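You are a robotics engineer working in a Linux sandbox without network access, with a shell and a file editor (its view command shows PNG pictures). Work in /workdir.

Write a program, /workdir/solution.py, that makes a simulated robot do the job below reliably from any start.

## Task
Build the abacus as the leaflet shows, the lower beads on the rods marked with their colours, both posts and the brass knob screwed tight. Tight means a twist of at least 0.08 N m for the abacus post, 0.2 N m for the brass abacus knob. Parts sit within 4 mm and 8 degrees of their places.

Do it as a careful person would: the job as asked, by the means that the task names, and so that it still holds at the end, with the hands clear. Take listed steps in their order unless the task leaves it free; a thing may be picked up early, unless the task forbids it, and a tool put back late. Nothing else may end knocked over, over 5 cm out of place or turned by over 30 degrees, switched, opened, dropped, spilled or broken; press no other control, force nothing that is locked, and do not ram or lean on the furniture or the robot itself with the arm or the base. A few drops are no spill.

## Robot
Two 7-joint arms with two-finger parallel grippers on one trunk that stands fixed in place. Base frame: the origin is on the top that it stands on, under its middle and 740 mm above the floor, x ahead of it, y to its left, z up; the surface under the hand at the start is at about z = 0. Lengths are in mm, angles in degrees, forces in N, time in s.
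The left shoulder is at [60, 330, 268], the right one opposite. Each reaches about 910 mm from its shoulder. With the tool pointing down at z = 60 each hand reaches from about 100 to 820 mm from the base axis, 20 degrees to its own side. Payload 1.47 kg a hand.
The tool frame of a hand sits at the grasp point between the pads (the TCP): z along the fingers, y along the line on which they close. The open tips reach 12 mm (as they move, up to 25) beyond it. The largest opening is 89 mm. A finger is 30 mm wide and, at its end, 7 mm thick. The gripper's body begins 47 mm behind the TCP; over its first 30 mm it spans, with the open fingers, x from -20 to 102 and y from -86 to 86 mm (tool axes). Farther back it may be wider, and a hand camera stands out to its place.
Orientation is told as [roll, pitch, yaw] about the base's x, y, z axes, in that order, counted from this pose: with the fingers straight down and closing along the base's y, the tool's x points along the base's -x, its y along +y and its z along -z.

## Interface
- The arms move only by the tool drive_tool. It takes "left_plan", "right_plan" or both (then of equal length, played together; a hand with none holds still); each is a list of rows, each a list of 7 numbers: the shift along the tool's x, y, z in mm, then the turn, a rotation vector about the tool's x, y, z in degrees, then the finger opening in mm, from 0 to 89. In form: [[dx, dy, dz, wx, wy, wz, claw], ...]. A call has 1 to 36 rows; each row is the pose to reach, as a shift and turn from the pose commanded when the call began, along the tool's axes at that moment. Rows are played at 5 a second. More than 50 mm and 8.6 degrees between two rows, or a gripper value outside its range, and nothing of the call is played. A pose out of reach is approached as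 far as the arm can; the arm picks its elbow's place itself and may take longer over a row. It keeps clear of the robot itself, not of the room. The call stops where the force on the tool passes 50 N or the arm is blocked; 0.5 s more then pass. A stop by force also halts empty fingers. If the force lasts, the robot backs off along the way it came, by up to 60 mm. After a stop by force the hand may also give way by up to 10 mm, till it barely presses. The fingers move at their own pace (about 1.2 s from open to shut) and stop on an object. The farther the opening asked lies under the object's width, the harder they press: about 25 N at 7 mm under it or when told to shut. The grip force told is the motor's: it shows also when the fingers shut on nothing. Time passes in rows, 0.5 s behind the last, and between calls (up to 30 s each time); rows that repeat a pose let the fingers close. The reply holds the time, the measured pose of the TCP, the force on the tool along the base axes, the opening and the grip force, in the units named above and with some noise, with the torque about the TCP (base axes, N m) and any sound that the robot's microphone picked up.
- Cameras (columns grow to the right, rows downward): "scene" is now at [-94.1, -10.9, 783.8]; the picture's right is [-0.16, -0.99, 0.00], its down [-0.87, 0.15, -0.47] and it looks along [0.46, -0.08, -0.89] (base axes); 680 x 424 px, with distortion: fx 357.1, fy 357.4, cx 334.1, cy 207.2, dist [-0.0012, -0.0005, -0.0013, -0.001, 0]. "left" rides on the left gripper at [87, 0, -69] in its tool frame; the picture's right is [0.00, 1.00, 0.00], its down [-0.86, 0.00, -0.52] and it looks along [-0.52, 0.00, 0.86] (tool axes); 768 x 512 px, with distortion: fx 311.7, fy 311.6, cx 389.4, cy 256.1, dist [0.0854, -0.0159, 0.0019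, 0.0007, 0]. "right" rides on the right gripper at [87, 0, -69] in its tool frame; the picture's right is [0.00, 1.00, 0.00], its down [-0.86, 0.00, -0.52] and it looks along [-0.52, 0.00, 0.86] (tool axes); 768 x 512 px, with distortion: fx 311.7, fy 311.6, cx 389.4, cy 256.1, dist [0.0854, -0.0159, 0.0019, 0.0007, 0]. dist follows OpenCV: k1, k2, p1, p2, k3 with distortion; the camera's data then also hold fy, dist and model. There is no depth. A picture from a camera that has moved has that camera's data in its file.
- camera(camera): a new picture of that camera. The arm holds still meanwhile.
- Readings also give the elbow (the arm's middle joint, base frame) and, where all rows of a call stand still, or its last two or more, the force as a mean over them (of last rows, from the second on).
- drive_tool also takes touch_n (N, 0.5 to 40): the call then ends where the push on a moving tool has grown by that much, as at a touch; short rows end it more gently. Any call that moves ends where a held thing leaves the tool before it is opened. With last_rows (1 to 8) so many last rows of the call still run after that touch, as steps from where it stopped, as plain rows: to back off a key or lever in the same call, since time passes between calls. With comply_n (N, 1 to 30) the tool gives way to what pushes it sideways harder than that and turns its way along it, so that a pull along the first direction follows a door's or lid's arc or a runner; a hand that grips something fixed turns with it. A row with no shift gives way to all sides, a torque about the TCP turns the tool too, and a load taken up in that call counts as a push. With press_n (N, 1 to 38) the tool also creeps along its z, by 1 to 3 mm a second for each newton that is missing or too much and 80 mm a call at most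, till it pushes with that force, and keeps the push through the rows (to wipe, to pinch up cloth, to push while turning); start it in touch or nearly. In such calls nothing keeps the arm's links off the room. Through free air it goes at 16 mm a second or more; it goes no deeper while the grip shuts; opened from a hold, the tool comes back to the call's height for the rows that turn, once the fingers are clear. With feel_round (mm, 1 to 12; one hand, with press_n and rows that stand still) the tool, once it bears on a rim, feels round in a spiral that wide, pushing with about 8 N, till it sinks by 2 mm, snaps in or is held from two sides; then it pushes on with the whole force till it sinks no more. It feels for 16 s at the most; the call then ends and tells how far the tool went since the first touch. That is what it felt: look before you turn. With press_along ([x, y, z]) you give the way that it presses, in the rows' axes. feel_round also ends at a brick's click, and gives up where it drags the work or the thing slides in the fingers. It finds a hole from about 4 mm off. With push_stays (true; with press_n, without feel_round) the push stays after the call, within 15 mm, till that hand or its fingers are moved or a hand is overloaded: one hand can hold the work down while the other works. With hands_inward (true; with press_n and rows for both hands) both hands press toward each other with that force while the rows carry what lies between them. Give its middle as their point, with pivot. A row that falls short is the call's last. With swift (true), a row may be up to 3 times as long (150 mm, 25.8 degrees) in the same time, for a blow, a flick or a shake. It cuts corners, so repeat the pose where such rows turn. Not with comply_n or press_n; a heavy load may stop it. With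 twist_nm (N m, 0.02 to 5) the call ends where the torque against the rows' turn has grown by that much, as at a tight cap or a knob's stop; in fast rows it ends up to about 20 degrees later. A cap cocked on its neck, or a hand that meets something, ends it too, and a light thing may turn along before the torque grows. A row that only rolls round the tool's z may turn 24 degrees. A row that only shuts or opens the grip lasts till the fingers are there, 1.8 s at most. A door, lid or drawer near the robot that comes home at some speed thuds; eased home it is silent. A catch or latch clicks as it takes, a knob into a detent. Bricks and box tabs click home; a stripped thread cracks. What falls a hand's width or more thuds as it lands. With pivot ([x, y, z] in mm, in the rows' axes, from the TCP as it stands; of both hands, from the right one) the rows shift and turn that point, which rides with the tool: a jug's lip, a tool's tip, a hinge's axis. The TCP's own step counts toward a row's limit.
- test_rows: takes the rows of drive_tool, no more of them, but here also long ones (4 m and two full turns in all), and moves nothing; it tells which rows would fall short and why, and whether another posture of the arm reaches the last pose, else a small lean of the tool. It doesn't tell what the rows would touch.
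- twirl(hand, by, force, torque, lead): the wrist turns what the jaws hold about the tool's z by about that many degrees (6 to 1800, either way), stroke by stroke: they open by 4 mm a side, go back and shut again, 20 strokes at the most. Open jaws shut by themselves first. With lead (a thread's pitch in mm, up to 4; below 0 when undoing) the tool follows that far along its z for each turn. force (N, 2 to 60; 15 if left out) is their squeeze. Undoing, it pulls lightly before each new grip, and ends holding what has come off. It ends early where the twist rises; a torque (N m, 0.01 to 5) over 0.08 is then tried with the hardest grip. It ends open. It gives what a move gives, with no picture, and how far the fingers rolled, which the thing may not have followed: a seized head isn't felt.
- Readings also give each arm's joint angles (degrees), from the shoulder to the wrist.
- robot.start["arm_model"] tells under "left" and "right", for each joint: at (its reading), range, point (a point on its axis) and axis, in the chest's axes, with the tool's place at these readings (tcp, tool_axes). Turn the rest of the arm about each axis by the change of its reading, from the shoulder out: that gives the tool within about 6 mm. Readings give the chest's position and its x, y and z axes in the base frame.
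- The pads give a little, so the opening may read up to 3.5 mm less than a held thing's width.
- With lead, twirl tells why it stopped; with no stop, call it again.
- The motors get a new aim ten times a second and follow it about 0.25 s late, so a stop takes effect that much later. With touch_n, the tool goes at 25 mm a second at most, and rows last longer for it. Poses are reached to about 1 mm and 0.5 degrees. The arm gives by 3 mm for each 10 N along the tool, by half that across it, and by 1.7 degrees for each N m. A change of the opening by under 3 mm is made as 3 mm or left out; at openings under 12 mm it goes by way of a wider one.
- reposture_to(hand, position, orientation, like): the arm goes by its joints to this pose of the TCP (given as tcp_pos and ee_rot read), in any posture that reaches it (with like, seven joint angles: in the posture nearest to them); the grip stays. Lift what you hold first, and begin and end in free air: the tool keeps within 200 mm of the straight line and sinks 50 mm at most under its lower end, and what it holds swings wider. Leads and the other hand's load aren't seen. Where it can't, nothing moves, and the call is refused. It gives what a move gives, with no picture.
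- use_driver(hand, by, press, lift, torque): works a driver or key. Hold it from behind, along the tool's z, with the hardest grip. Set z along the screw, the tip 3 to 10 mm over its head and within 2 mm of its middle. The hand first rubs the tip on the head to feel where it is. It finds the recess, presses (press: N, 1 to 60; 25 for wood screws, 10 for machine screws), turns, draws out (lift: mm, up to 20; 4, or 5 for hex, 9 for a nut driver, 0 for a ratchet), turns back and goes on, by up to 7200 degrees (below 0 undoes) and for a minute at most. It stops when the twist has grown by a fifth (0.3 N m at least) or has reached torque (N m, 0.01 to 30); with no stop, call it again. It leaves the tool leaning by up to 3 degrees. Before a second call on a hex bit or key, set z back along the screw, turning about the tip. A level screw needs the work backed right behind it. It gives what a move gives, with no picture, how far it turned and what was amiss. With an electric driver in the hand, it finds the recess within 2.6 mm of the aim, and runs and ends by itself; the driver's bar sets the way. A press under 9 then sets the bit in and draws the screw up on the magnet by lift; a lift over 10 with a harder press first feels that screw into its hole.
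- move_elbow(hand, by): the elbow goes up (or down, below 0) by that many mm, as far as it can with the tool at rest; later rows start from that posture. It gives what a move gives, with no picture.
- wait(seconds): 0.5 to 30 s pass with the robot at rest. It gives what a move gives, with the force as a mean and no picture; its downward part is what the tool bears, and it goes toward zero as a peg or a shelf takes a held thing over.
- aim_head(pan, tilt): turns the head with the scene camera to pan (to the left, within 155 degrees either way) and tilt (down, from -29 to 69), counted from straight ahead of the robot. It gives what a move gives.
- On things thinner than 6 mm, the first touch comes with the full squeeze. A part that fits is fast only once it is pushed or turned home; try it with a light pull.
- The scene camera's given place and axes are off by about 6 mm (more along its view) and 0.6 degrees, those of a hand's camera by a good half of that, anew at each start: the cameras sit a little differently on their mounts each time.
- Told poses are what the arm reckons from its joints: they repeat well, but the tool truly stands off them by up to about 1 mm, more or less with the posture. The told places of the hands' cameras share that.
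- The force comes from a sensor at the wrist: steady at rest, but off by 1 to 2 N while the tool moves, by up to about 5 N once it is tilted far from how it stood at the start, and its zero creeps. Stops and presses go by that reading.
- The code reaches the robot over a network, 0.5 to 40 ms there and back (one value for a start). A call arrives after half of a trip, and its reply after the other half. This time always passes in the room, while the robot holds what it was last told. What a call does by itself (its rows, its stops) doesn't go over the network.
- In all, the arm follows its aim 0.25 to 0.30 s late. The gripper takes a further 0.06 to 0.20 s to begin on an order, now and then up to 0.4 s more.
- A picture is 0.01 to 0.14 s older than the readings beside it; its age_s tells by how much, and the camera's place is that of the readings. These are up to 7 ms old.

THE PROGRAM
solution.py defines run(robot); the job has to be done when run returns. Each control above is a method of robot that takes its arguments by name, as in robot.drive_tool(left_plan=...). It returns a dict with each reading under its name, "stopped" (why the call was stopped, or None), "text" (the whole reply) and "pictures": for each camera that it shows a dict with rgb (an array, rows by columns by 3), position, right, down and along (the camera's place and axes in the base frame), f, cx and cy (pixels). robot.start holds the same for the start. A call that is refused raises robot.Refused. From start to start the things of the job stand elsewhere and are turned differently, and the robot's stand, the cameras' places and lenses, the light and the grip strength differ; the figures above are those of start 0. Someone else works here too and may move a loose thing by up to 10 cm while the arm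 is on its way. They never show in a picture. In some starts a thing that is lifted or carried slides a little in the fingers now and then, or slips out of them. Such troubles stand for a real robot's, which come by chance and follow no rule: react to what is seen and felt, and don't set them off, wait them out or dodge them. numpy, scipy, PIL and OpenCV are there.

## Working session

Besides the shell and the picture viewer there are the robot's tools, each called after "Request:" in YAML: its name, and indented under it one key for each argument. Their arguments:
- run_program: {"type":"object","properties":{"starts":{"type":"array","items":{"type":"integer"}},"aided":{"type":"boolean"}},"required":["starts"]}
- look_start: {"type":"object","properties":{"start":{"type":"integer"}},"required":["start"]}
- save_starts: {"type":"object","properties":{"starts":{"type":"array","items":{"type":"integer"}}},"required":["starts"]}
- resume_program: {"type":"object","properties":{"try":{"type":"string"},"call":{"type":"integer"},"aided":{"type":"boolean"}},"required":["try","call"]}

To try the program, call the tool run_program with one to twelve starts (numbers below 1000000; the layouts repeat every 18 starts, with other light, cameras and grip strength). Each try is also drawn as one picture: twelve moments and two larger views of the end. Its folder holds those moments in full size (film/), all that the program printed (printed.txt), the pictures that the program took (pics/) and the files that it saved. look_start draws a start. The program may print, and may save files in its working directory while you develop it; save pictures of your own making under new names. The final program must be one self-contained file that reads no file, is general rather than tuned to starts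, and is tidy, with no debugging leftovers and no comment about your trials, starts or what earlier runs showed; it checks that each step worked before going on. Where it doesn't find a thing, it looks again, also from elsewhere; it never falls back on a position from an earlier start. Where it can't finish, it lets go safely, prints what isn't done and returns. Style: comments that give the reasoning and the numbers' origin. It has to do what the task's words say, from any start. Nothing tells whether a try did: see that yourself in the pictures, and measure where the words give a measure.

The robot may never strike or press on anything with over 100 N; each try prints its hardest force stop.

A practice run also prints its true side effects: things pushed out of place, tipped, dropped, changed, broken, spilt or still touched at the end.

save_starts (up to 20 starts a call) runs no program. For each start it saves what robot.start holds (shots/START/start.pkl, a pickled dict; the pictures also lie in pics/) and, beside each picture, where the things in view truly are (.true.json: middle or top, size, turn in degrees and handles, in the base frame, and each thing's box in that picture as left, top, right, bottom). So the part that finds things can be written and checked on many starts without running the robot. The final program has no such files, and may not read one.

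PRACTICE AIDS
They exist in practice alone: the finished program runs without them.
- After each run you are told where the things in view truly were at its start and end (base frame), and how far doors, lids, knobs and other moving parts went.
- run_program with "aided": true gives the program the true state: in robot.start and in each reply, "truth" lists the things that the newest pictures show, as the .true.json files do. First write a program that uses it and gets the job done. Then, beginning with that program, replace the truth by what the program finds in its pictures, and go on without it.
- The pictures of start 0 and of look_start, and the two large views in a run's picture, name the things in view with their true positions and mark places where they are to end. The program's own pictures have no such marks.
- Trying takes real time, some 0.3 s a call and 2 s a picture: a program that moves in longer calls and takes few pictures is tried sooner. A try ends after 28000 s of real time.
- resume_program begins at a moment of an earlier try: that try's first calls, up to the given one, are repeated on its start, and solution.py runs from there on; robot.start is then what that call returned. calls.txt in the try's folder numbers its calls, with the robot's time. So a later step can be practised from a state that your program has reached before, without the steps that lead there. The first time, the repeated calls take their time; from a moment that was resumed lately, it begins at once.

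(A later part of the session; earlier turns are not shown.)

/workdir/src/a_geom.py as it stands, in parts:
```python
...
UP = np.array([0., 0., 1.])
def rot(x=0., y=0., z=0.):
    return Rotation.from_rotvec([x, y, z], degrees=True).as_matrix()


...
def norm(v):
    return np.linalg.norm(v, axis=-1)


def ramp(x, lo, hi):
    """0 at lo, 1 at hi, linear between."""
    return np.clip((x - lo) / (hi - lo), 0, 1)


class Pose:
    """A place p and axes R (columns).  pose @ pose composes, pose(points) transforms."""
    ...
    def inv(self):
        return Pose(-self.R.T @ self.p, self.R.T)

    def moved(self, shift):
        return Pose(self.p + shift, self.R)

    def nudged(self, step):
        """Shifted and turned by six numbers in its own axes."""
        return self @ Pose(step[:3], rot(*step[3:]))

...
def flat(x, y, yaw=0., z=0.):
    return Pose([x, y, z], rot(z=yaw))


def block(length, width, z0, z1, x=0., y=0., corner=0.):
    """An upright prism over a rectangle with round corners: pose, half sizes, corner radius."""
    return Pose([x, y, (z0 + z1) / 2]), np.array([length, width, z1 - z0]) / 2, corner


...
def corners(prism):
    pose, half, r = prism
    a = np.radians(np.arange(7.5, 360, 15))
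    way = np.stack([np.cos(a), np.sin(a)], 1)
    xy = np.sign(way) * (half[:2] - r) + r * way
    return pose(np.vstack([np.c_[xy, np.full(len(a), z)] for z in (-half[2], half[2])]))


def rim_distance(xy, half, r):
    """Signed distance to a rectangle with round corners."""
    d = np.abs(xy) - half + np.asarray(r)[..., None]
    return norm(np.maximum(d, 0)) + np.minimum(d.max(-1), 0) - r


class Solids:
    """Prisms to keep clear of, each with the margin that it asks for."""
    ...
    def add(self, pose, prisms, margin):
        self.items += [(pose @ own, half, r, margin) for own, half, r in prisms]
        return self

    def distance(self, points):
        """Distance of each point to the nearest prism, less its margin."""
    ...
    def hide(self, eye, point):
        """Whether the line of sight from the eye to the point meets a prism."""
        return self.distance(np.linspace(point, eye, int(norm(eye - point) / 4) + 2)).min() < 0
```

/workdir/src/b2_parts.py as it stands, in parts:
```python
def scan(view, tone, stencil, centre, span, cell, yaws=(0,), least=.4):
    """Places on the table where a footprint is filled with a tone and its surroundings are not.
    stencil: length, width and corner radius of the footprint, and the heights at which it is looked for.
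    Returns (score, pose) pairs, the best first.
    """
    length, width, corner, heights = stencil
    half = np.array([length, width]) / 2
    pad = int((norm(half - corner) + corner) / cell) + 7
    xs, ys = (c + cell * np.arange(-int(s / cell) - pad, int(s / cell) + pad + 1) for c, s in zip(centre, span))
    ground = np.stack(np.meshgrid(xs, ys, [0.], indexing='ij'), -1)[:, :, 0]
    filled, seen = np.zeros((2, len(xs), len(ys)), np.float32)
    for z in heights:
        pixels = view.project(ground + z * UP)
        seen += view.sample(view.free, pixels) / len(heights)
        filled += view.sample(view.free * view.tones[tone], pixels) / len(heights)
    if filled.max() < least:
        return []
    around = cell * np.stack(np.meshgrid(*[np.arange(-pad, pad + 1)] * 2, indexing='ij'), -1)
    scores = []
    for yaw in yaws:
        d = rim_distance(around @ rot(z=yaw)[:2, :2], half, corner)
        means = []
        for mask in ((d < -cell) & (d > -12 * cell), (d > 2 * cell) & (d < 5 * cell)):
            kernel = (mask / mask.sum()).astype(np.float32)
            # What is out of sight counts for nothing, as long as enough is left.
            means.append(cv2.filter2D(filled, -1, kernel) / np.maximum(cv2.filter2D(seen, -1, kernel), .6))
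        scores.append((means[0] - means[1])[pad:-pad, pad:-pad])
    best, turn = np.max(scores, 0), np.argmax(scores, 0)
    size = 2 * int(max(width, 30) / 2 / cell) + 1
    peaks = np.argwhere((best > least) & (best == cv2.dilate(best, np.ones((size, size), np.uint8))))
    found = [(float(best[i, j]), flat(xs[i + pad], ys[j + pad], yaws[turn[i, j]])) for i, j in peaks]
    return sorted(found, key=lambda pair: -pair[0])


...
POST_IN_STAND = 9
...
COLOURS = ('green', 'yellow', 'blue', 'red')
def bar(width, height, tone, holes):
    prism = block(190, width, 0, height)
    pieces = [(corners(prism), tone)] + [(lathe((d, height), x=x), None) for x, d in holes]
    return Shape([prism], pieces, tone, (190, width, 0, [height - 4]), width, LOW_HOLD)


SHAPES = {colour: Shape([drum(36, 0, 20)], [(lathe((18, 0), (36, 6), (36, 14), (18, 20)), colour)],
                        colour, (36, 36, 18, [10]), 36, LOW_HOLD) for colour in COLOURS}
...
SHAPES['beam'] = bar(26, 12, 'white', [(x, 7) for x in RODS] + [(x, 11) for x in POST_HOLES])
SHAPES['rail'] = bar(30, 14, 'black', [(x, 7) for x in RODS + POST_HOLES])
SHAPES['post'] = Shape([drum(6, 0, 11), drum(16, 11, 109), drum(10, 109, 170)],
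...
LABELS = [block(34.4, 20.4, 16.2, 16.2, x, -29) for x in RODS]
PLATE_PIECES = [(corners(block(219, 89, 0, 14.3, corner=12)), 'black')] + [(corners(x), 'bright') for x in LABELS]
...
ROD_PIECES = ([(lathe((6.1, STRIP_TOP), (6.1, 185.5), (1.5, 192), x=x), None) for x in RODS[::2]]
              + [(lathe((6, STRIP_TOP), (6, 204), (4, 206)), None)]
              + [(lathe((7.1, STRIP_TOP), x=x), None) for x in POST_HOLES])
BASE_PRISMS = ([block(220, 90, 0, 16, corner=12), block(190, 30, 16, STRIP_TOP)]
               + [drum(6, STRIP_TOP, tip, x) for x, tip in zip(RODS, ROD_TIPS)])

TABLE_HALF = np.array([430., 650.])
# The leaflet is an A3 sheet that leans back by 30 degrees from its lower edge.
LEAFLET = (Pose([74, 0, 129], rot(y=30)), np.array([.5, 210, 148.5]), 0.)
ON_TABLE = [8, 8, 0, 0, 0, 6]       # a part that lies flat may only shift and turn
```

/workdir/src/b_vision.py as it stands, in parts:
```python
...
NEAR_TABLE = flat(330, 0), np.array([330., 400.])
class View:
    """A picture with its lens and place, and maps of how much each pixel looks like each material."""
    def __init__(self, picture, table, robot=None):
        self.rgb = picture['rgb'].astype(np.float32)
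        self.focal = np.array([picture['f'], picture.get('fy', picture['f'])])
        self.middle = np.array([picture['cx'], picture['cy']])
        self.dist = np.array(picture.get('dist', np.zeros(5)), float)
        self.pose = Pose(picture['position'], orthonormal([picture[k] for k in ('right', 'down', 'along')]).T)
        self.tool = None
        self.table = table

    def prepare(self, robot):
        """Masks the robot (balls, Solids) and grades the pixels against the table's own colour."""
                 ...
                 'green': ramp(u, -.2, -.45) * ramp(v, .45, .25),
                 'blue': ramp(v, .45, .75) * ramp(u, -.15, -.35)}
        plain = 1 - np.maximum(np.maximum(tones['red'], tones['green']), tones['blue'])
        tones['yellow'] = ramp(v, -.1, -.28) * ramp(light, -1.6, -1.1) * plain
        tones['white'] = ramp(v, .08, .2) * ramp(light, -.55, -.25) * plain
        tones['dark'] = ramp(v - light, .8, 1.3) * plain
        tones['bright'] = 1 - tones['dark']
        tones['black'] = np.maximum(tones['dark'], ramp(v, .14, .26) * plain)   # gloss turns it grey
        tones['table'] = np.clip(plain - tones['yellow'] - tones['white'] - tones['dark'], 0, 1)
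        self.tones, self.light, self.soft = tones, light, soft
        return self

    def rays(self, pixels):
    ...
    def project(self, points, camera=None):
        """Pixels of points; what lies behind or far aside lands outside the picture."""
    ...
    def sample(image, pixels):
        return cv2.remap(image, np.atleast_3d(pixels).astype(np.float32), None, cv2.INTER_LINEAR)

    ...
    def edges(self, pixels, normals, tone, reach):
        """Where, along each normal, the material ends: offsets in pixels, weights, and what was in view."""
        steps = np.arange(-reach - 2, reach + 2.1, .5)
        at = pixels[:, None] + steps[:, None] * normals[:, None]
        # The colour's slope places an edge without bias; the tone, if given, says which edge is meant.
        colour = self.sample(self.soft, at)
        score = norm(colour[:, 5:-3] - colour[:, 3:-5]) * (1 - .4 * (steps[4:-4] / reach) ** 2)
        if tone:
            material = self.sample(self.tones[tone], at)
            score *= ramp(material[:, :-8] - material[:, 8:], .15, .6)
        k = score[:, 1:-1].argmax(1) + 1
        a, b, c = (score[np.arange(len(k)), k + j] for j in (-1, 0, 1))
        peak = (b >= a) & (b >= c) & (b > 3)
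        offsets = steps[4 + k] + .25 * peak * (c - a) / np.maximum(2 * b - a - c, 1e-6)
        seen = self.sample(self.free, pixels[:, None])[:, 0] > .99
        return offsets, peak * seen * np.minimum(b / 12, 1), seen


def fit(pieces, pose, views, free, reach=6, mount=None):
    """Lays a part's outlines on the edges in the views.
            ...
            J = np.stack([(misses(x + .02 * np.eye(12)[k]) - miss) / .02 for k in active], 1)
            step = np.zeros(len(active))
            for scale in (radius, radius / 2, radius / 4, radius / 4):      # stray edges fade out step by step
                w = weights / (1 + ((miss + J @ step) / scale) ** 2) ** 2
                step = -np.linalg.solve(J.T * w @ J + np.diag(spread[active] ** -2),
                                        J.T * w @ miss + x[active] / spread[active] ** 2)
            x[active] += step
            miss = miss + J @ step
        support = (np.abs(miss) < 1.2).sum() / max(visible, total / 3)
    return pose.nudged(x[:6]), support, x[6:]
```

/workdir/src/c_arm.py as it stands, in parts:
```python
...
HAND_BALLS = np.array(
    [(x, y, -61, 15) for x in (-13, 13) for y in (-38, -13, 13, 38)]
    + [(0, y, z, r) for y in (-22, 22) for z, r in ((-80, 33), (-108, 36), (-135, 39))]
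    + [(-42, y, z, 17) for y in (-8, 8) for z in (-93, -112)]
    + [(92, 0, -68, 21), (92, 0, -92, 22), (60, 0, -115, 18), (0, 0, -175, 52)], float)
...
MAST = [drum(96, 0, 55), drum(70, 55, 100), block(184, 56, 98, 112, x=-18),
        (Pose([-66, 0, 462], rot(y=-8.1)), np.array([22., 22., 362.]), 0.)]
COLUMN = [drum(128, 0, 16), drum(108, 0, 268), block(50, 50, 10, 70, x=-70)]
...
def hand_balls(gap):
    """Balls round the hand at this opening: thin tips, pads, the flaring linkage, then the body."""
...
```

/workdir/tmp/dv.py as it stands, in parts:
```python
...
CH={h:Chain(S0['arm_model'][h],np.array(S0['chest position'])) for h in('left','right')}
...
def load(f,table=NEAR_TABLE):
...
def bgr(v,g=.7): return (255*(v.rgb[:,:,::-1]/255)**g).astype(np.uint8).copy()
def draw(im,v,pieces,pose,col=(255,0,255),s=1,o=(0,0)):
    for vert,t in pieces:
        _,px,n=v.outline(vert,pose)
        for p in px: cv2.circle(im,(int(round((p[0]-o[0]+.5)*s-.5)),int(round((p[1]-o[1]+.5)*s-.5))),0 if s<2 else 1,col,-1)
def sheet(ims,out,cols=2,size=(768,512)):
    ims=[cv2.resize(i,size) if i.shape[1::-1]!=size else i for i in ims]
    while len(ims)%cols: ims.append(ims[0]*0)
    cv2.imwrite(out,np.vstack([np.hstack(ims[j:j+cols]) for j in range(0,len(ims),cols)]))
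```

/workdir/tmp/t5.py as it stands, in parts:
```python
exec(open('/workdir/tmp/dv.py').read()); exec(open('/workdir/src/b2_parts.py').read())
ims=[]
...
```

View /workdir/tmp/a.png

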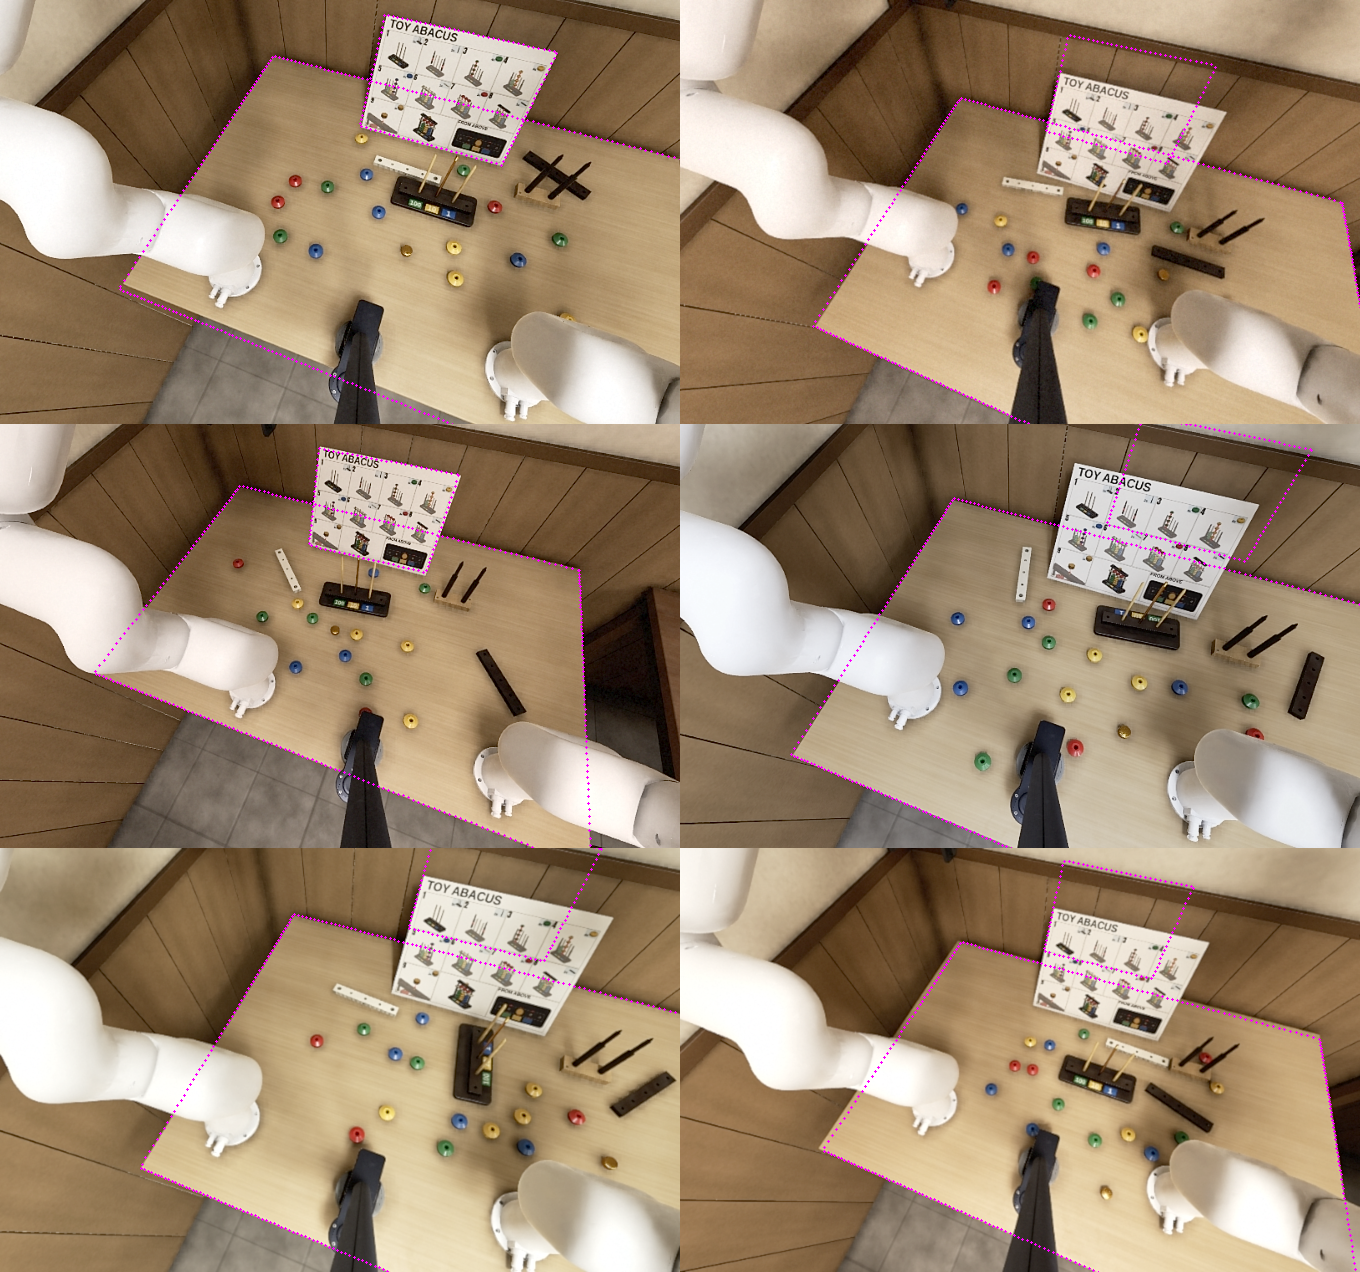

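```bash
cd /workdir && python3 - <<'E'
s=open('/workdir/src/b2_parts.py').read()
s=s.replace("SHAPES['rail'] = bar(30, 14, 'black'","SHAPES['rail'] = bar(30, 14, 'dark'")
s=s.replace("TABLE_HALF = np.array([430., 650.])","TABLE_HALF = np.array([440., 650.])")
open('/workdir/src/b2_parts.py','w').write(s)
s=open('/workdir/src/b_vision.py').read()
s=s.replace("""        tones['table'] = np.clip(plain - tones['yellow'] - tones['white'] - tones['dark'], 0, 1)
        self.tones, self.light, self.soft = tones, light, soft
""","""        tones['table'] = np.clip(plain - tones['yellow'] - tones['white'] - tones['dark'], 0, 1)
        tones['top'] = tones['table'] * ramp(light, -.9, -.2)       # the panelling is darker wood
        self.tones, self.soft = tones, soft
""")
s=s.replace("""        self.tool = None
""","""        self.tool = None        # where the hand was, if this is a hand's camera
        self.error = 12.        # how far the camera may stand off its told place
""")
open('/workdir/src/b_vision.py','w').write(s)
E
cat > src/c2_bench.py <<'E'
# ------------------------------------------------------------------------- what stands where

class Part:
    def __init__(self, kind, pose, error):
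        self.kind, self.pose, self.error = kind, pose, error
        self.shape = SHAPES[kind]


def find_sheet(views, sheet, tone, xs, ys, band):
    """The place of a large flat rectangle, by the tone just inside and just outside its rim."""
    own, half, _ = sheet
    a = np.arange(0, 2 * np.pi, .1)
    way = np.zeros((len(a), 3))
    way[:, half > 1] = np.clip(1.5 * np.stack([np.cos(a), np.sin(a)], 1), -1, 1)
    grid = np.stack(np.meshgrid(xs, ys, [0.]), -1).reshape(-1, 1, 3)
    score = 0
    for view in views:
        inner, outer = (view.project(grid + own(way * (half + k * band))) for k in (-1, 1))
        contrast = view.sample(view.tones[tone], inner) - view.sample(view.tones[tone], outer)
        score = score + (contrast * view.sample(view.free, inner) * view.sample(view.free, outer)).mean(1)
    if score.max() < .15 * len(views):
        return None
    return fit([(corners(sheet), tone)], Pose(grid[score.argmax(), 0]), views, [20, 20, 0, 0, 0, 2], 8)[0]


class Bench:
    """The room and the parts, as last seen."""

    def __init__(self, shoulders):
        self.shoulders = shoulders
        self.table = NEAR_TABLE
        self.leaflet = self.base = self.stand = None
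        self.loose = []         # parts on the table or in the stand
        self.built = []         # (kind, pose in the base's axes) of what is mounted

    def find_room(self, views):
        top = find_sheet(views, block(*2 * TABLE_HALF, 0, 0), 'top',
                         np.arange(100, 520, 12), np.arange(-400, 400, 12), 25)
        if top is not None:
            self.table = top, TABLE_HALF
        self.leaflet = find_sheet(views, LEAFLET, 'white', np.arange(300, 800, 8), np.arange(-500, 500, 8), 12)
        return top is not None

    def trunk(self, margin):
        solids = Solids().add(Pose(), MAST, margin)
        for shoulder in self.shoulders:
            solids.add(flat(*shoulder[:2]), COLUMN, margin)
        return solids

    def furniture(self, margin):
        solids = Solids()
        if self.leaflet is not None:
            own, half, _ = LEAFLET      # thickened backward, to take in its rear flap
            solids.add(self.leaflet, [(own @ Pose([50, 0, 0]), half + [50, 0, 0], 0.)], margin + 6)
        if self.stand is not None:
            solids.add(self.stand, [block(112, 42, 0, 20)], margin / 3)
        return solids

    def walls(self):
        """The panelling stands close behind the table; at the sides there is a gap of about 100."""
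        pose, (x, y) = self.table
        return Solids().add(pose, [block(400, 4000, -50, 2000, x=x + 200)]
                            + [block(4000, 400, -50, 2000, y=side * (y + 285)) for side in (-1, 1)], 10)

    def abacus(self, margin):
        solids = Solids()
        if self.base is not None:
            solids.add(self.base, BASE_PRISMS, margin)
            for kind, seat in self.built:
                solids.add(self.base @ seat, SHAPES[kind].prisms, margin)
        return solids

    def obstacles(self, but=None, wide=0.):
        """All that the hand must clear; wide adds to the margins of what is tall."""
        items = self.trunk(12).items + self.furniture(8 + wide).items + self.walls().items
        solids = Solids(items + self.abacus(4 + wide).items)
        for part in self.loose:
            if part is not but:
                solids.add(part.pose, part.shape.prisms, 2 + min(part.error, 4) + wide * (part.kind == 'post'))
        return solids

    def on_table(self, point, inset=0.):
        pose, half = self.table
        return (np.abs(pose.inv()(point)[..., :2]) < half - inset).all(-1)

    def refit_base(self, view, pose, reach=6):
        """The base's pose from one view, starting nearby, and how well that view bears it out."""
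        pose, support, _ = fit(PLATE_PIECES, pose, [view], ON_TABLE, reach)
        labels = fit(PLATE_PIECES[1:], pose, [view], np.zeros(6), 2)[1]
        return fit(PLATE_PIECES + ROD_PIECES, pose, [view], ON_TABLE, 2.5)[0], (support + labels) / 2

    def find_base(self, view, centre, span):
        """Searches a stretch of the table for the base.  Only the labels tell its ends apart."""
        best = None, 0.
        for _, pose in scan(view, 'black', (220, 90, 12, [12]), centre, span, 4, range(0, 180, 6), .25)[:4]:
            if self.on_table(pose.p) and self.trunk(0).distance(pose.p[None])[0] > 30:
                for turn in (0, 180):
                    found = self.refit_base(view, pose @ flat(0, 0, turn), 9)
                    best = max(best, found, key=lambda pair: pair[1])
        return best

    def label_colours(self, views):
        """Which colour is marked before each rod."""
        spots = np.stack(np.meshgrid(np.linspace(-15, 15, 7), np.linspace(-8, 8, 5), [0.]), -1).reshape(-1, 3)

        def shown(label, colour):
            return sum(v.sample(v.tones[colour], v.project((self.base @ label[0])(spots))[None]).mean() for v in views)
        return max(itertools.permutations(COLOURS[:3]), key=lambda order: sum(map(shown, LABELS, order)))

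    def detect(self, view, kinds, centre, span):
        """The loose parts in a view, from a coarse scan that an outline fit then has to bear out."""
        screens = Solids(self.trunk(0).items + self.furniture(0).items + self.abacus(0).items[:2])
        stacks = Solids(self.abacus(2).items[5:])
        found = []
        for kind in kinds:
            shape = SHAPES[kind]
            long = kind in ('beam', 'rail')
            for score, pose in scan(view, shape.tone, shape.stencil, centre, span, 3.5 if long else 2.5,
                                    range(0, 180, 6) if long else (0,), .35)[:12]:
                middle = pose.p + np.mean(shape.stencil[3]) * UP
                way = middle - view.pose.p
                if not self.on_table(middle) or -way[2] < .33 * norm(way):     # too slanting to judge
                    continue
                if screens.hide(view.pose.p, middle) or stacks.hide(view.pose.p, middle):
                    continue
                pose = pose.moved(POST_IN_STAND * UP * (kind == 'post'))
                scale = norm(way) / view.focal[0]       # mm per pixel
                pieces = [piece for piece in shape.pieces if piece[1]]
                pose, support, _ = fit(pieces, pose, [view], ON_TABLE[:5] + [6 * long], max(3, 6 / scale))
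                if support > .5 and support + score > 1.15:
                    found.append((support + score, Part(kind, pose, view.error + scale * norm(way) / -way[2])))
        parts = []
        for _, part in sorted(found, key=lambda pair: -pair[0]):
            if not any(self.same(part, other, 25) for other in parts):
                parts.append(part)
        return parts

    @staticmethod
    def same(part, other, within):
        return part.shape.tone == other.shape.tone and norm((part.pose.p - other.pose.p)[:2]) < within

    def observe(self, view, kinds, centre=None, span=None):
        """Brings the loose parts up to date from a view; returns those that it shows."""
        if centre is None:
            centre, span = self.table[0].p[:2], self.table[1]
        shown = []
        for part in self.detect(view, kinds, centre, span):
            old = min((x for x in self.loose if x not in shown and self.same(part, x, 14 + part.error + x.error)),
                      key=lambda x: norm(x.pose.p - part.pose.p), default=None)
            if old is None:
                self.loose.append(part)
            elif part.error < 1.3 * old.error or norm(part.pose.p - old.pose.p) > 2 * (part.error + old.error):
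                vars(old).update(vars(part))
            shown.append(old or part)
        # A part is gone where its place shows bare table.
        for part in [x for x in self.loose if x not in shown and view.error < 6]:
            spots = np.array([(x, y, z) for x in (-5, 0, 5) for y in (-5, 0, 5) for z in part.shape.stencil[3]])
            pixels = view.project(part.pose(spots))[None]
            if view.sample(view.free * view.tones['table'], pixels).mean() > .75:
                self.loose.remove(part)
        posts = [part.pose.p for part in self.loose if part.kind == 'post']
        for a, b in itertools.combinations(posts, 2):
            if abs(norm(a - b) - 60) < 8:
                self.stand = flat(*(a + b)[:2] / 2, np.degrees(np.arctan2(*(a - b)[1::-1])))
        return shown

E
cat >> tmp/dv.py <<'E'
for f in ('b2_parts','c2_bench'): exec(open(f'/workdir/src/{f}.py').read())
E
cat > tmp/t6.py <<'E'
exec(open('/workdir/tmp/dv.py').read())
MT=pickle.load(open('tmp/mounts.pk','rb'))
from collections import Counter
for dd in sorted(glob.glob('runs/009_*')):
    t0=time.time()
    B=Bench([c.shoulder for c in CH.values()]); tr=pickle.load(open(dd+'/truth.pk','rb'))
    SV=[load(f'{dd}/{n}.pkl') for n in('s20','s-20')]; B.find_room(SV)
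    print(dd[-7:],B.table[0].p[:2],(B.leaflet.p-B.table[0].p)[:2],round(B.leaflet.yaw,1),round(time.time()-t0,2))
    HV=[]
    for n in('pl','pr','cl0','cl2','cr1','cr3'):
        if not os.path.exists(f'{dd}/{n}.pkl'): continue
        v=load(f'{dd}/{n}.pkl',B.table); v.error=6; v.name=n
        if (dd,n[1]) in MT: m=MT[dd,n[1]]; v.pose=v.pose@Pose(m[0],m[1]); v.error=.5
        HV.append(v)
    r=[B.find_base(v,B.table[0].p[:2],B.table[1]) for v in SV+HV]
    print('  base',[(np.round([*p.p[:2],p.yaw]).astype(int).tolist(),round(float(s),2)) if p else None for p,s in r],tr[0]['centre'][:2],round(time.time()-t0,2))
    B.base=max(r[2:],key=lambda x:x[1])[0]; print('  ',B.label_colours(HV[2:]),end=' ')
    for v in SV+HV: print(len(B.observe(v,list(SHAPES))),end=' ')
    print(dict(Counter(p.kind for p in B.loose)),round(time.time()-t0,2))
    err=[]
    for t in tr[1:]:
        p=min(B.loose,key=lambda p:norm(p.pose.p[:2]-t['centre'][:2])); err.append(round(float(norm(p.pose.p[:2]-t['centre'][:2])),1) if p.kind in t['name'] else (t['name'],p.kind))
    print('  ',err); print('  ',[(p.kind,*p.pose.p[:2].round().tolist(),round(float(p.error),1)) for p in B.loose if p.kind in('knob','post','rail','beam') or p.error>10])
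    pickle.dump((B.table,B.leaflet,B.base,B.stand,[(p.kind,p.pose,p.error) for p in B.loose]),open(dd+'/bench.pk','wb'))
E
python3 tmp/t6.py 2>&1 | sed 's/np.float64//g'
```

```text
start12 [341.43 -81.04] [241.88  55.93] 0.0 0.27
  base [([398, -76, -90], 0.99), ([401, -74, -90], 0.99), ([408, -77, -90], 0.86), ([410, -79, -90], 0.92), ([409, -78, -90], 0.85), ([409, -79, -90], 0.91), ([417, -78, -90], 0.35), ([410, -79, -90], 0.91)] [410.0, -80.0] 7.15
   ('green', 'yellow', 'blue') 9 11 10 15 10 18 14 13 {'blue': 4, 'green': 4, 'red': 3, 'yellow': 4, 'beam': 2, 'knob': 1, 'rail': 4, 'post': 11} 27.17
   [2.6, 1.1, 3.3, 2.7, 1.7, 0.8, 1.5, 1.2, 1.7, 3.1, 1.1, 1.0, 2.7, 2.3, 2.9]
   [('beam', 486.0, 15.0, 2.0), ('knob', 245.0, -44.0, 2.0), ('rail', 619.0, -371.0, 3.3), ('post', 519.0, -368.0, 3.2), ('post', 510.0, -300.0, 16.0), ('beam', -69.0, -197.0, 3.7), ('rail', 178.0, 463.0, 5.7), ('rail', 145.0, 565.0, 7.2), ('post', 204.0, 407.0, 5.8), ('post', 214.0, 377.0, 5.3), ('post', 226.0, 340.0, 4.8), ('post', 173.0, 501.0, 7.3), ('rail', -41.0, -694.0, 8.2), ('post', 74.0, -526.0, 6.3), ('post', 126.0, -444.0, 4.8), ('post', 150.0, -414.0, 4.4), ('post', 717.0, 325.0, 5.5), ('post', 746.0, 371.0, 6.3)]
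start13 [ 217.19 -131.32] [229.6  57.7] 0.3 0.23
  base [([354, -91, -80], 0.99), ([353, -97, -80], 0.95), ([345, -89, -77], 0.48), ([343, -90, -79], 0.93), ([343, -91, -80], 0.8), ([343, -91, -80], 0.92), ([343, -90, -79], 0.83), ([343, -90, -79], 0.92)] [344.0, -90.0] 6.94
   ('green', 'yellow', 'blue') 8 10 13 22 19 9 13 12 {'blue': 4, 'red': 3, 'beam': 5, 'yellow': 4, 'green': 4, 'rail': 5, 'knob': 1, 'post': 3} 26.92
   [0.6, 0.7, 1.7, 1.7, 0.7, 1.2, 0.1, 0.7, 0.4, 1.0, 0.3, 0.7, 1.1, 1.0, 15.4]
   [('beam', 369.0, 138.0, 2.5), ('beam', 450.0, 47.0, 16.0), ('rail', 287.0, -340.0, 2.5), ('knob', 223.0, -283.0, 2.5), ('post', 370.0, -419.0, 2.3), ('post', 370.0, -375.0, 3.1), ('rail', -214.0, -672.0, 5.1), ('rail', -45.0, -593.0, 6.2), ('rail', -16.0, -548.0, 5.6), ('rail', -75.0, -638.0, 7.0), ('beam', 74.0, -787.0, 7.7), ('beam', -146.0, -764.0, 9.3), ('post', 98.0, -387.0, 3.9), ('beam', 588.0, 297.0, 4.2)]
start17 [376.52 107.25] [219.15  54.55] 1.1 0.22
  base [([424, 143, -83], 1.0), ([415, 145, -83], 1.0), ([422, 152, -83], 0.94), ([423, 150, -84], 1.0), ([422, 151, -83], 0.92), ([422, 151, -83], 0.85), ([422, 151, -84], 0.91), ([422, 151, -84], 0.92)] [423.0, 152.0] 6.83
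   ('green', 'yellow', 'blue') 11 7 16 12 15 14 12 15 {'green': 4, 'blue': 4, 'yellow': 4, 'red': 3, 'knob': 1, 'beam': 2, 'rail': 7, 'post': 4} 27.0
   [1.4, 1.7, 1.8, 0.1, 2.2, 2.5, 1.8, 1.1, 0.8, 0.7, 0.4, 2.2, 2.9, 0.7, 2.6]
   [('knob', 292.0, 175.0, 1.9), ('beam', 461.0, 403.0, 2.6), ('rail', 301.0, -308.0, 2.5), ('post', 525.0, -198.0, 3.7), ('post', 518.0, -112.0, 2.9), ('beam', 601.0, 47.0, 16.8), ('rail', 121.0, -503.0, 7.2), ('rail', 536.0, -520.0, 7.0), ('post', 762.0, -154.0, 4.7), ('post', 518.0, -172.0, 3.4), ('rail', -4.0, 493.0, 5.0), ('rail', 99.0, 400.0, 3.6), ('rail', 49.0, 445.0, 4.3), ('rail', 73.0, 423.0, 4.0)]
_start2 [ 267.38 -120.87] [229.64  47.71] 0.1 0.24
  base [([414, -134, 97], 0.45), ([416, -136, 97], 0.51), ([414, -139, 97], 0.94), ([412, -140, 96], 0.88), ([412, -141, 97], 0.89), ([412, -141, 97], 0.78), ([413, -140, 97], 0.86), ([413, -140, 96], 0.74)] [413.0, -140.0] 6.94
   ('green', 'yellow', 'blue') 10 10 15 18 11 15 12 10 {'green': 4, 'blue': 4, 'red': 3, 'beam': 2, 'rail': 3, 'yellow': 4, 'knob': 1, 'post': 5} 27.31
   [4.3, 1.0, 0.9, 0.8, 0.8, 0.5, 0.4, 0.1, 0.5, 1.2, 1.1, 1.3, 1.0, 0.3, 8.0]
   [('beam', 475.0, 196.0, 2.6), ('beam', -172.0, 40.0, 14.3), ('rail', 705.0, 176.0, 16.8), ('rail', 394.0, -559.0, 2.7), ('knob', 129.0, -158.0, 2.3), ('post', 419.0, -419.0, 3.0), ('post', 420.0, -360.0, 2.4), ('post', 154.0, 209.0, 4.3), ('post', 133.0, 245.0, 4.8), ('post', 181.0, 164.0, 3.7), ('rail', 427.0, -570.0, 4.0)]
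_start3 [ 302.99 -177.99] [238.6   52.96] 0.0 0.24
  base [([394, -174, 6], 0.69), ([397, -171, 6], 0.56), ([401, -173, 7], 0.44), ([399, -175, 6], 0.98), ([398, -175, 6], 0.78), ([398, -175, 6], 0.98), ([399, -175, 6], 0.8), ([399, -175, 6], 0.98)] [398.0, -176.0] 7.14
   ('green', 'yellow', 'blue') 8 14 12 16 13 12 14 10 {'red': 3, 'yellow': 4, 'blue': 4, 'green': 4, 'beam': 2, 'post': 3, 'rail': 2, 'knob': 1} 26.87
   [2.8, 2.9, 4.4, 2.4, 1.8, 1.2, 1.7, 2.0, 1.4, 3.3, 2.6, 2.2, 2.2, 3.4, 1.6]
   [('beam', 496.0, 144.0, 3.3), ('post', 598.0, 93.0, 16.0), ('rail', 452.0, -575.0, 2.8), ('knob', 248.0, -493.0, 3.4), ('post', 469.0, -464.0, 16.2), ('post', 469.0, -409.0, 2.5), ('beam', -119.0, 79.0, 4.2), ('rail', 494.0, -574.0, 3.8)]
_start5 [277.69 -89.99] [222.7   48.46] -1.1 0.22
  base [([302, -96, -91], 0.88), ([298, -94, -91], 0.89), ([304, -86, -91], 0.37), ([298, -88, -91], 0.67), ([305, -87, -91], 0.35), ([298, -87, -91], 0.92), ([298, -87, -91], 0.85), ([298, -88, -91], 0.91)] [297.0, -86.0] 6.81
   ('green', 'yellow', 'blue') 7 12 15 19 13 11 17 15 {'blue': 4, 'red': 3, 'green': 4, 'yellow': 3, 'rail': 7, 'beam': 2, 'knob': 2, 'post': 3} 26.73
   [1.9, 2.5, 2.2, 0.9, 2.5, 2.1, 1.7, 1.4, 2.2, 3.1, 3.9, 3.5, 2.4, 3.0, 3.9]
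   [('rail', 293.0, -321.0, 2.5), ('beam', 428.0, -185.0, 2.1), ('knob', 1.0, -177.0, 2.4), ('post', 422.0, -312.0, 2.7), ('post', 422.0, -373.0, 3.3), ('knob', 160.0, -445.0, 3.6), ('beam', 624.0, 264.0, 4.4), ('rail', 60.0, -563.0, 5.1), ('rail', 71.0, -534.0, 4.7), ('post', 432.0, -401.0, 3.6), ('rail', 545.0, 414.0, 5.3), ('rail', 535.0, 389.0, 5.0), ('rail', 561.0, 456.0, 5.9), ('rail', 594.0, 544.0, 7.2)]
_start8 [ 369.56 -245.13] [227.45  51.72] 0.4 0.21
  base [([437, -221, -94], 0.99), ([427, -214, -93], 1.0), ([437, -190, -94], 0.41), ([436, -206, -94], 1.0), ([435, -207, -94], 0.87), ([435, -207, -94], 0.96), ([436, -206, -94], 0.75), ([437, -206, -94], 0.94)] [436.0, -206.0] 6.86
   ('green', 'yellow', 'blue') 4 19 9 13 18 12 15 10 {'yellow': 3, 'blue': 4, 'beam': 4, 'rail': 4, 'green': 4, 'red': 3, 'knob': 2, 'post': 3} 26.33
   [1.1, 1.2, 1.5, 0.8, ('yellow abacus bead', 'knob'), 1.0, 1.0, 1.1, 0.9, 2.0, 0.9, 0.7, 1.2, 1.5, 2.9]
   [('beam', 471.0, 68.0, 2.8), ('rail', 807.0, 49.0, 17.8), ('rail', 390.0, -526.0, 3.1), ('knob', 403.0, -369.0, 2.2), ('knob', 520.0, -594.0, 3.8), ('post', 513.0, -531.0, 17.1), ('post', 519.0, -463.0, 2.8), ('beam', 598.0, -74.0, 16.4), ('post', 637.0, 30.0, 16.7), ('rail', 374.0, -893.0, 4.1), ('rail', 544.0, -631.0, 4.1), ('beam', 205.0, -892.0, 7.5), ('beam', 275.0, -892.0, 7.3)]
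_start9 [359.89 231.28] [240.61  43.75] -0.6 0.21
  base [([458, 395, -179], 0.66), ([464, 392, -180], 0.64), ([456, 388, 180], 0.9), ([-63, 524, 121], 0.07), ([457, 389, 180], 0.9), ([457, 389, 180], 0.8)] [457.0, 389.0] 4.92
   ('green', 'yellow', 'blue') 15 5 15 11 14 10 {'yellow': 4, 'green': 4, 'knob': 1, 'red': 3, 'blue': 4, 'post': 3, 'rail': 2} 19.75
   [0.6, 0.5, 0.7, 1.8, 2.5, 3.5, 0.5, 1.0, 8.6, 0.4, 0.4, 1.4, 1.7, ('white abacus beam', 'red'), 2.1]
   [('knob', 465.0, 132.0, 2.6), ('blue', 520.0, 60.0, 16.1), ('post', 512.0, -39.0, 4.3), ('rail', 339.0, -102.0, 4.3), ('post', 518.0, -65.0, 4.6), ('rail', 564.0, -226.0, 6.0), ('post', 525.0, -95.0, 5.0)]
```

```bash
cd /workdir && python3 - <<'E'
s=open('/workdir/src/b_vision.py').read()
s=s.replace("""        if tone:
            material = self.sample(self.tones[tone], at)
            score *= ramp(material[:, :-8] - material[:, 8:], .15, .6)
        k = score[:, 1:-1].argmax(1) + 1
        a, b, c = (score[np.arange(len(k)), k + j] for j in (-1, 0, 1))
""","""        gate = np.ones_like(score)
        if tone:
            material = self.sample(self.tones[tone], at)
            gate = ramp(material[:, :-8] - material[:, 8:], .1, .55)
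        score *= gate
        each, k = np.arange(len(score)), score[:, 1:-1].argmax(1) + 1
        a, b, c = (score[each, k + j] for j in (-1, 0, 1))
""")
s=s.replace("return offsets, peak * seen * np.minimum(b / 12, 1), seen","return offsets, peak * seen * gate[each, k] * np.minimum(b / 10, 1), seen")
s=s.replace("support = (np.abs(miss) < 1.2).sum() / max(visible, total / 3)","support = weights[np.abs(miss) < 1.2].sum() / max(visible, total / 2)")
open('/workdir/src/b_vision.py','w').write(s)
s=open('/workdir/src/b2_parts.py').read()
a=s.index("    filled, seen = np.zeros"); b=s.index("    best, turn = ")
s=s[:a]+"""    shown = view.free * view.tones[tone]
    filled = np.mean([view.sample(shown, view.project(ground + z * UP)) for z in heights], 0)
    if filled.max() < least:
        return []
    around = cell * np.stack(np.meshgrid(*[np.arange(-pad, pad + 1)] * 2, indexing='ij'), -1)
    scores = []
    for yaw in yaws:
        d = rim_distance(around @ rot(z=yaw)[:2, :2], half, corner)
        inside, outside = d < -2.5, (d > 2 * cell) & (d < 5 * cell)
        kernel = (inside / inside.sum() - outside / outside.sum()).astype(np.float32)
        scores.append(cv2.filter2D(filled, -1, kernel)[pad:-pad, pad:-pad])
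"""+s[b:]
open('/workdir/src/b2_parts.py','w').write(s)
s=open('/workdir/src/c2_bench.py').read()
s=s.replace("centre, span, 4, range(0, 180, 6), .25)[:4]:","centre, span, 6, range(0, 180, 9), .25)[:3]:")
s=s.replace("""                for turn in (0, 180):
                    found = self.refit_base(view, pose @ flat(0, 0, turn), 9)
                    best = max(best, found, key=lambda pair: pair[1])
""","""                for shift, turn in itertools.product((0, -9, 9), (0, 180)):
                    if best[1] < .8:
                        found = self.refit_base(view, pose @ flat(shift, 0, turn), 9)
                        best = max(best, found, key=lambda pair: pair[1])
""")
s=s.replace("3.5 if long else 2.5,","4.5 if long else 3,").replace("range(0, 180, 6) if long else (0,), .35)[:12]:","range(0, 180, 6) if long else (0,), .3)[:10]:")
s=s.replace("if not self.on_table(middle) or -way[2]","if not self.on_table(pose(corners(shape.prisms[0]))).all() or -way[2]")
s=s.replace("""                pose, support, _ = fit(pieces, pose, [view], ON_TABLE[:5] + [6 * long], max(3, 6 / scale))
""","""                pose, support, _ = fit(pieces, pose, [view], ON_TABLE[:5] + [6 * long], max(3, (14 if kind == 'post' else 7) / scale))
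                LOG.append((kind,pose,score,support,scale))
""")
open('/workdir/src/c2_bench.py','w').write(s)
E
cat >> tmp/dv.py <<'E'
LOG=[]
E
cat > tmp/t7.py <<'E'
exec(open('/workdir/tmp/dv.py').read())
MT=pickle.load(open('tmp/mounts.pk','rb'))
# rough true places of the odd parts
TR={'12':dict(beam=[(484,11)],rail=[(619,-371)],knob=[(245,-44)],post=[(520,-370),(520,-310)]),
'13':dict(beam=[(369,137)],rail=[(287,-341)],knob=[(223,-283)],post=[(370,-360),(370,-420)]),
'17':dict(beam=[(461,404)],rail=[(299,-306)],knob=[(292,175)],post=[(520,-112),(520,-172)]),
'2':dict(beam=[(483,197)],rail=[(394,-560)],knob=[(129,-158)],post=[(420,-360),(420,-420)]),
'3':dict(beam=[(493,142)],rail=[(452,-575)],knob=[(248,-493)],post=[(470,-410),(470,-470)]),
'5':dict(beam=[(426,-182)],rail=[(293,-321)],knob=[(1,-177)],post=[(420,-310),(420,-370)]),
'8':dict(beam=[(469,67)],rail=[(382,-527)],knob=[(403,-369)],post=[(520,-463),(520,-523)]),
'9':dict(beam=[(522,613)],rail=[(341,-103)],knob=[(465,132)],post=[(520,-8),(520,-68)])}
cv=np.full((420,1700,3),255,np.uint8); KS=['beam','rail','post','knob','yellow']
from collections import defaultdict
E=defaultdict(list)
for dd in sorted(glob.glob('runs/009_*')):
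    t0=time.time(); T=TR[dd.split('start')[1]]
    B=Bench([c.shoulder for c in CH.values()]); tr=pickle.load(open(dd+'/truth.pk','rb'))
    B.table,B.leaflet,B.base,_,L=pickle.load(open(dd+'/bench.pk','rb'))
    T['yellow']=[p.p[:2] for k,p,e in L if k in('yellow','knob') and norm(p.p[:2]-T['knob'][0])>30]
    for n in('s20','s-20','pl','pr','cl0','cl2','cr1','cr3'):
        if not os.path.exists(f'{dd}/{n}.pkl'): continue
        v=load(f'{dd}/{n}.pkl',B.table)
        if (dd,n[1]) in MT: m=MT[dd,n[1]]; v.pose=v.pose@Pose(m[0],m[1]); v.error=.5
        LOG.clear(); B.detect(v,KS,B.table[0].p[:2],B.table[1])
        for k,p,sc,su,scale in LOG:
            d=min(norm(p.p[:2]-x) for x in T[k]); ok=d<(30 if n[0]=='s' else 18)
            if ok and n[0]!='s': E[k].append(round(float(d),1))
            c=(int(KS.index(k)*340+sc*330),int(410-su*400))
            if n[0]=='s': cv2.drawMarker(cv,c,(0,160,0) if ok else (0,0,255),0,7)
            else: cv2.circle(cv,c,3,(0,160,0) if ok else (0,0,255),-1)
    print(dd,time.time()-t0)
for i,k in enumerate(KS):
    cv2.rectangle(cv,(i*340,10),(i*340+330,410),(0,0,0)); cv2.putText(cv,k,(i*340+5,30),0,.6,(0,0,0)); cv2.line(cv,(i*340+165,10),(i*340+165,410),(200,200,200)); cv2.line(cv,(i*340,210),(i*340+330,210),(200,200,200))
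cv2.imwrite('tmp/a.png',cv); print(E['post'])
E
python3 tmp/t7.py 2>&1 | sed 's/np.float64//g'
```

```text
runs/009_start12 4.16869854927063
runs/009_start13 4.315945863723755
runs/009_start17 4.101325750350952
runs/009_start2 4.197336196899414
runs/009_start3 4.243558883666992
runs/009_start5 4.185371160507202
runs/009_start8 4.031023740768433
runs/009_start9 2.926483631134033
[2.4, 2.0, 2.9, 0.6, 1.0, 2.3, 17.6, 1.3, 14.4, 0.4, 2.1, 1.8, 0.9, 1.4, 0.7, 14.2, 3.2, 0.3, 1.2, 1.8, 2.7, 1.2, 1.3, 1.3, 3.0, 1.5, 0.5, 1.6]
```

View /workdir/tmp/a.png

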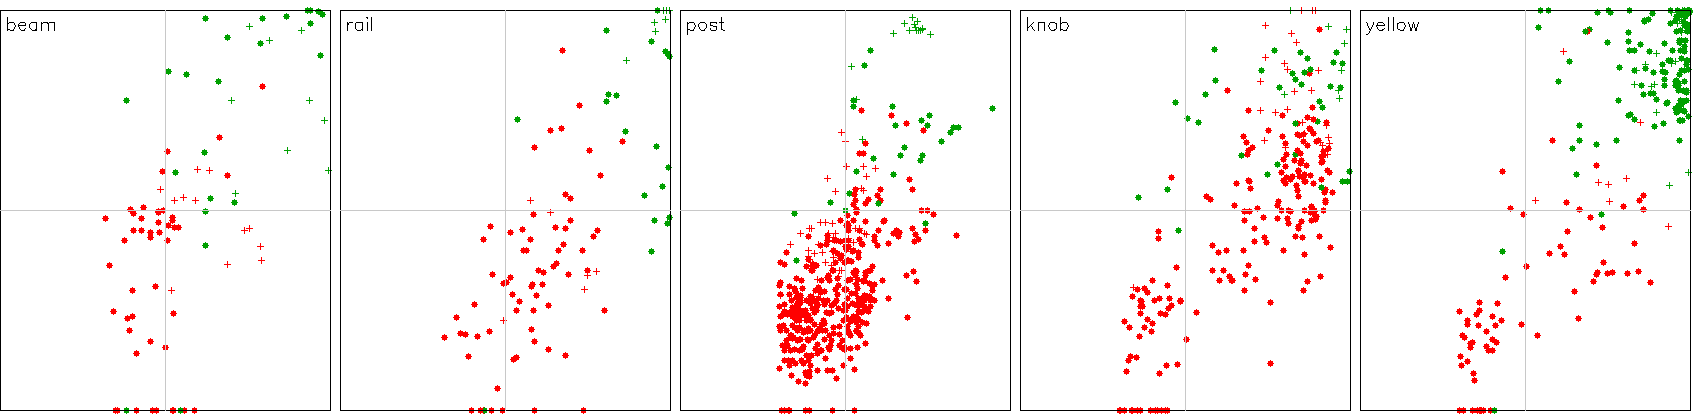

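```bash
cd /workdir && cat > tmp/t8.py <<'E'
exec(open('/workdir/tmp/dv.py').read())
def L(f):
    d=pickle.load(open(f,'rb')); v=View(d['pic'],NEAR_TABLE); tool=v.pose@MOUNT.inv()
    g=d['read'].get('right_finger_gap',89) if norm(v.pose.p-d['read'].get('right_tcp_pos',v.pose.p))<130 else d['read']['left_finger_gap']
    hb=hand_balls(g)[:-len(HAND_BALLS)]; v.tool=tool
    return v.prepare((tool(hb[:,:3]),hb[:,3]+1.5))
V=[L(f'runs/004_start0/base_{n}.pkl') for n in('top','a','b','c','d')]
p=flat(380,-98,-90); M=Pose()
for P,re in((PLATE_PIECES,10),(PLATE_PIECES+ROD_PIECES,5),(PLATE_PIECES+ROD_PIECES,3)):
    p,sup,m=fit(P,p,V,[5,5,0,0,0,3],re,[4,4,8,.5,.5,.3]); M=M.nudged(m)
    for v in V: v.pose=v.pose.nudged(m)
print(p.p,p.yaw,sup,M.p)
def LC(f):
    v=L(f); v.pose=v.pose@M; return v
def crop(v,P,pose,c,s=4,w=512,h=420):
    c=v.project(c); o=(int(c[0]-w/s/2),int(c[1]-h/s/2)); im=cv2.warpAffine(bgr(v),np.array([[s,0,-o[0]*s+(s-1)/2],[0,s,-o[1]*s+(s-1)/2]]),(w,h),flags=cv2.INTER_CUBIC)
    draw(im,v,P,pose,s=s,o=o); return im
if __name__=='__main__':
  ims=[]
  for kind,p0,fs,s in(('knob',flat(516.6,-79.7),['004_start0/knob_a','008_start0/knob_100','008_start0/knob_pre'],4),
                  ('post',flat(520,-310,0,9),['004_start0/post_a','004_start0/post_b','004_start0/post_c'],1.3),
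                  ('yellow',flat(294,-21),['004_start0/base_c','004_start0/base_b','004_start0/base_a'],3),
                  ('rail',flat(397,-314,34),['004_start0/rail_a','004_start0/rail_b','004_start0/base_top'],1.1)):
    W=[LC(f'runs/{f}.pkl') for f in fs]; P=SHAPES[kind].pieces
    q,sup,_=fit(P,p0,W,[3,3,0,0,0,3],5); print(kind,q.p,q.yaw,sup,[round(float(fit(P,q,[v],np.zeros(6),2)[1]),2) for v in W])
    ims+=[crop(v,P,q,q([0,0,90 if kind=='post' else 8]),s) for v in W]
  sheet(ims,'tmp/a.png',3,(512,420))
E
python3 tmp/t8.py
```

```text
[ 380.6  -101.07    0.  ] -89.99975203438825 0.8584772000950488 [ 2.1  -2.04  3.79]
knob [518.35 -82.04   0.  ] 0.12026376208405543 0.5139008361647416 [0.8, 0.55, 0.24]
post [ 519.96 -313.1     9.  ] 0.5054959913201581 0.7833948547830032 [0.91, 0.92, 0.41]
yellow [294.38 -23.93   0.  ] -0.5945909640284694 0.9484223411683322 [0.98, 0.97, 0.88]
rail [ 397.18 -316.38    0.  ] 34.415452529969265 0.8741727908886909 [0.83, 0.97, 0.8]
```

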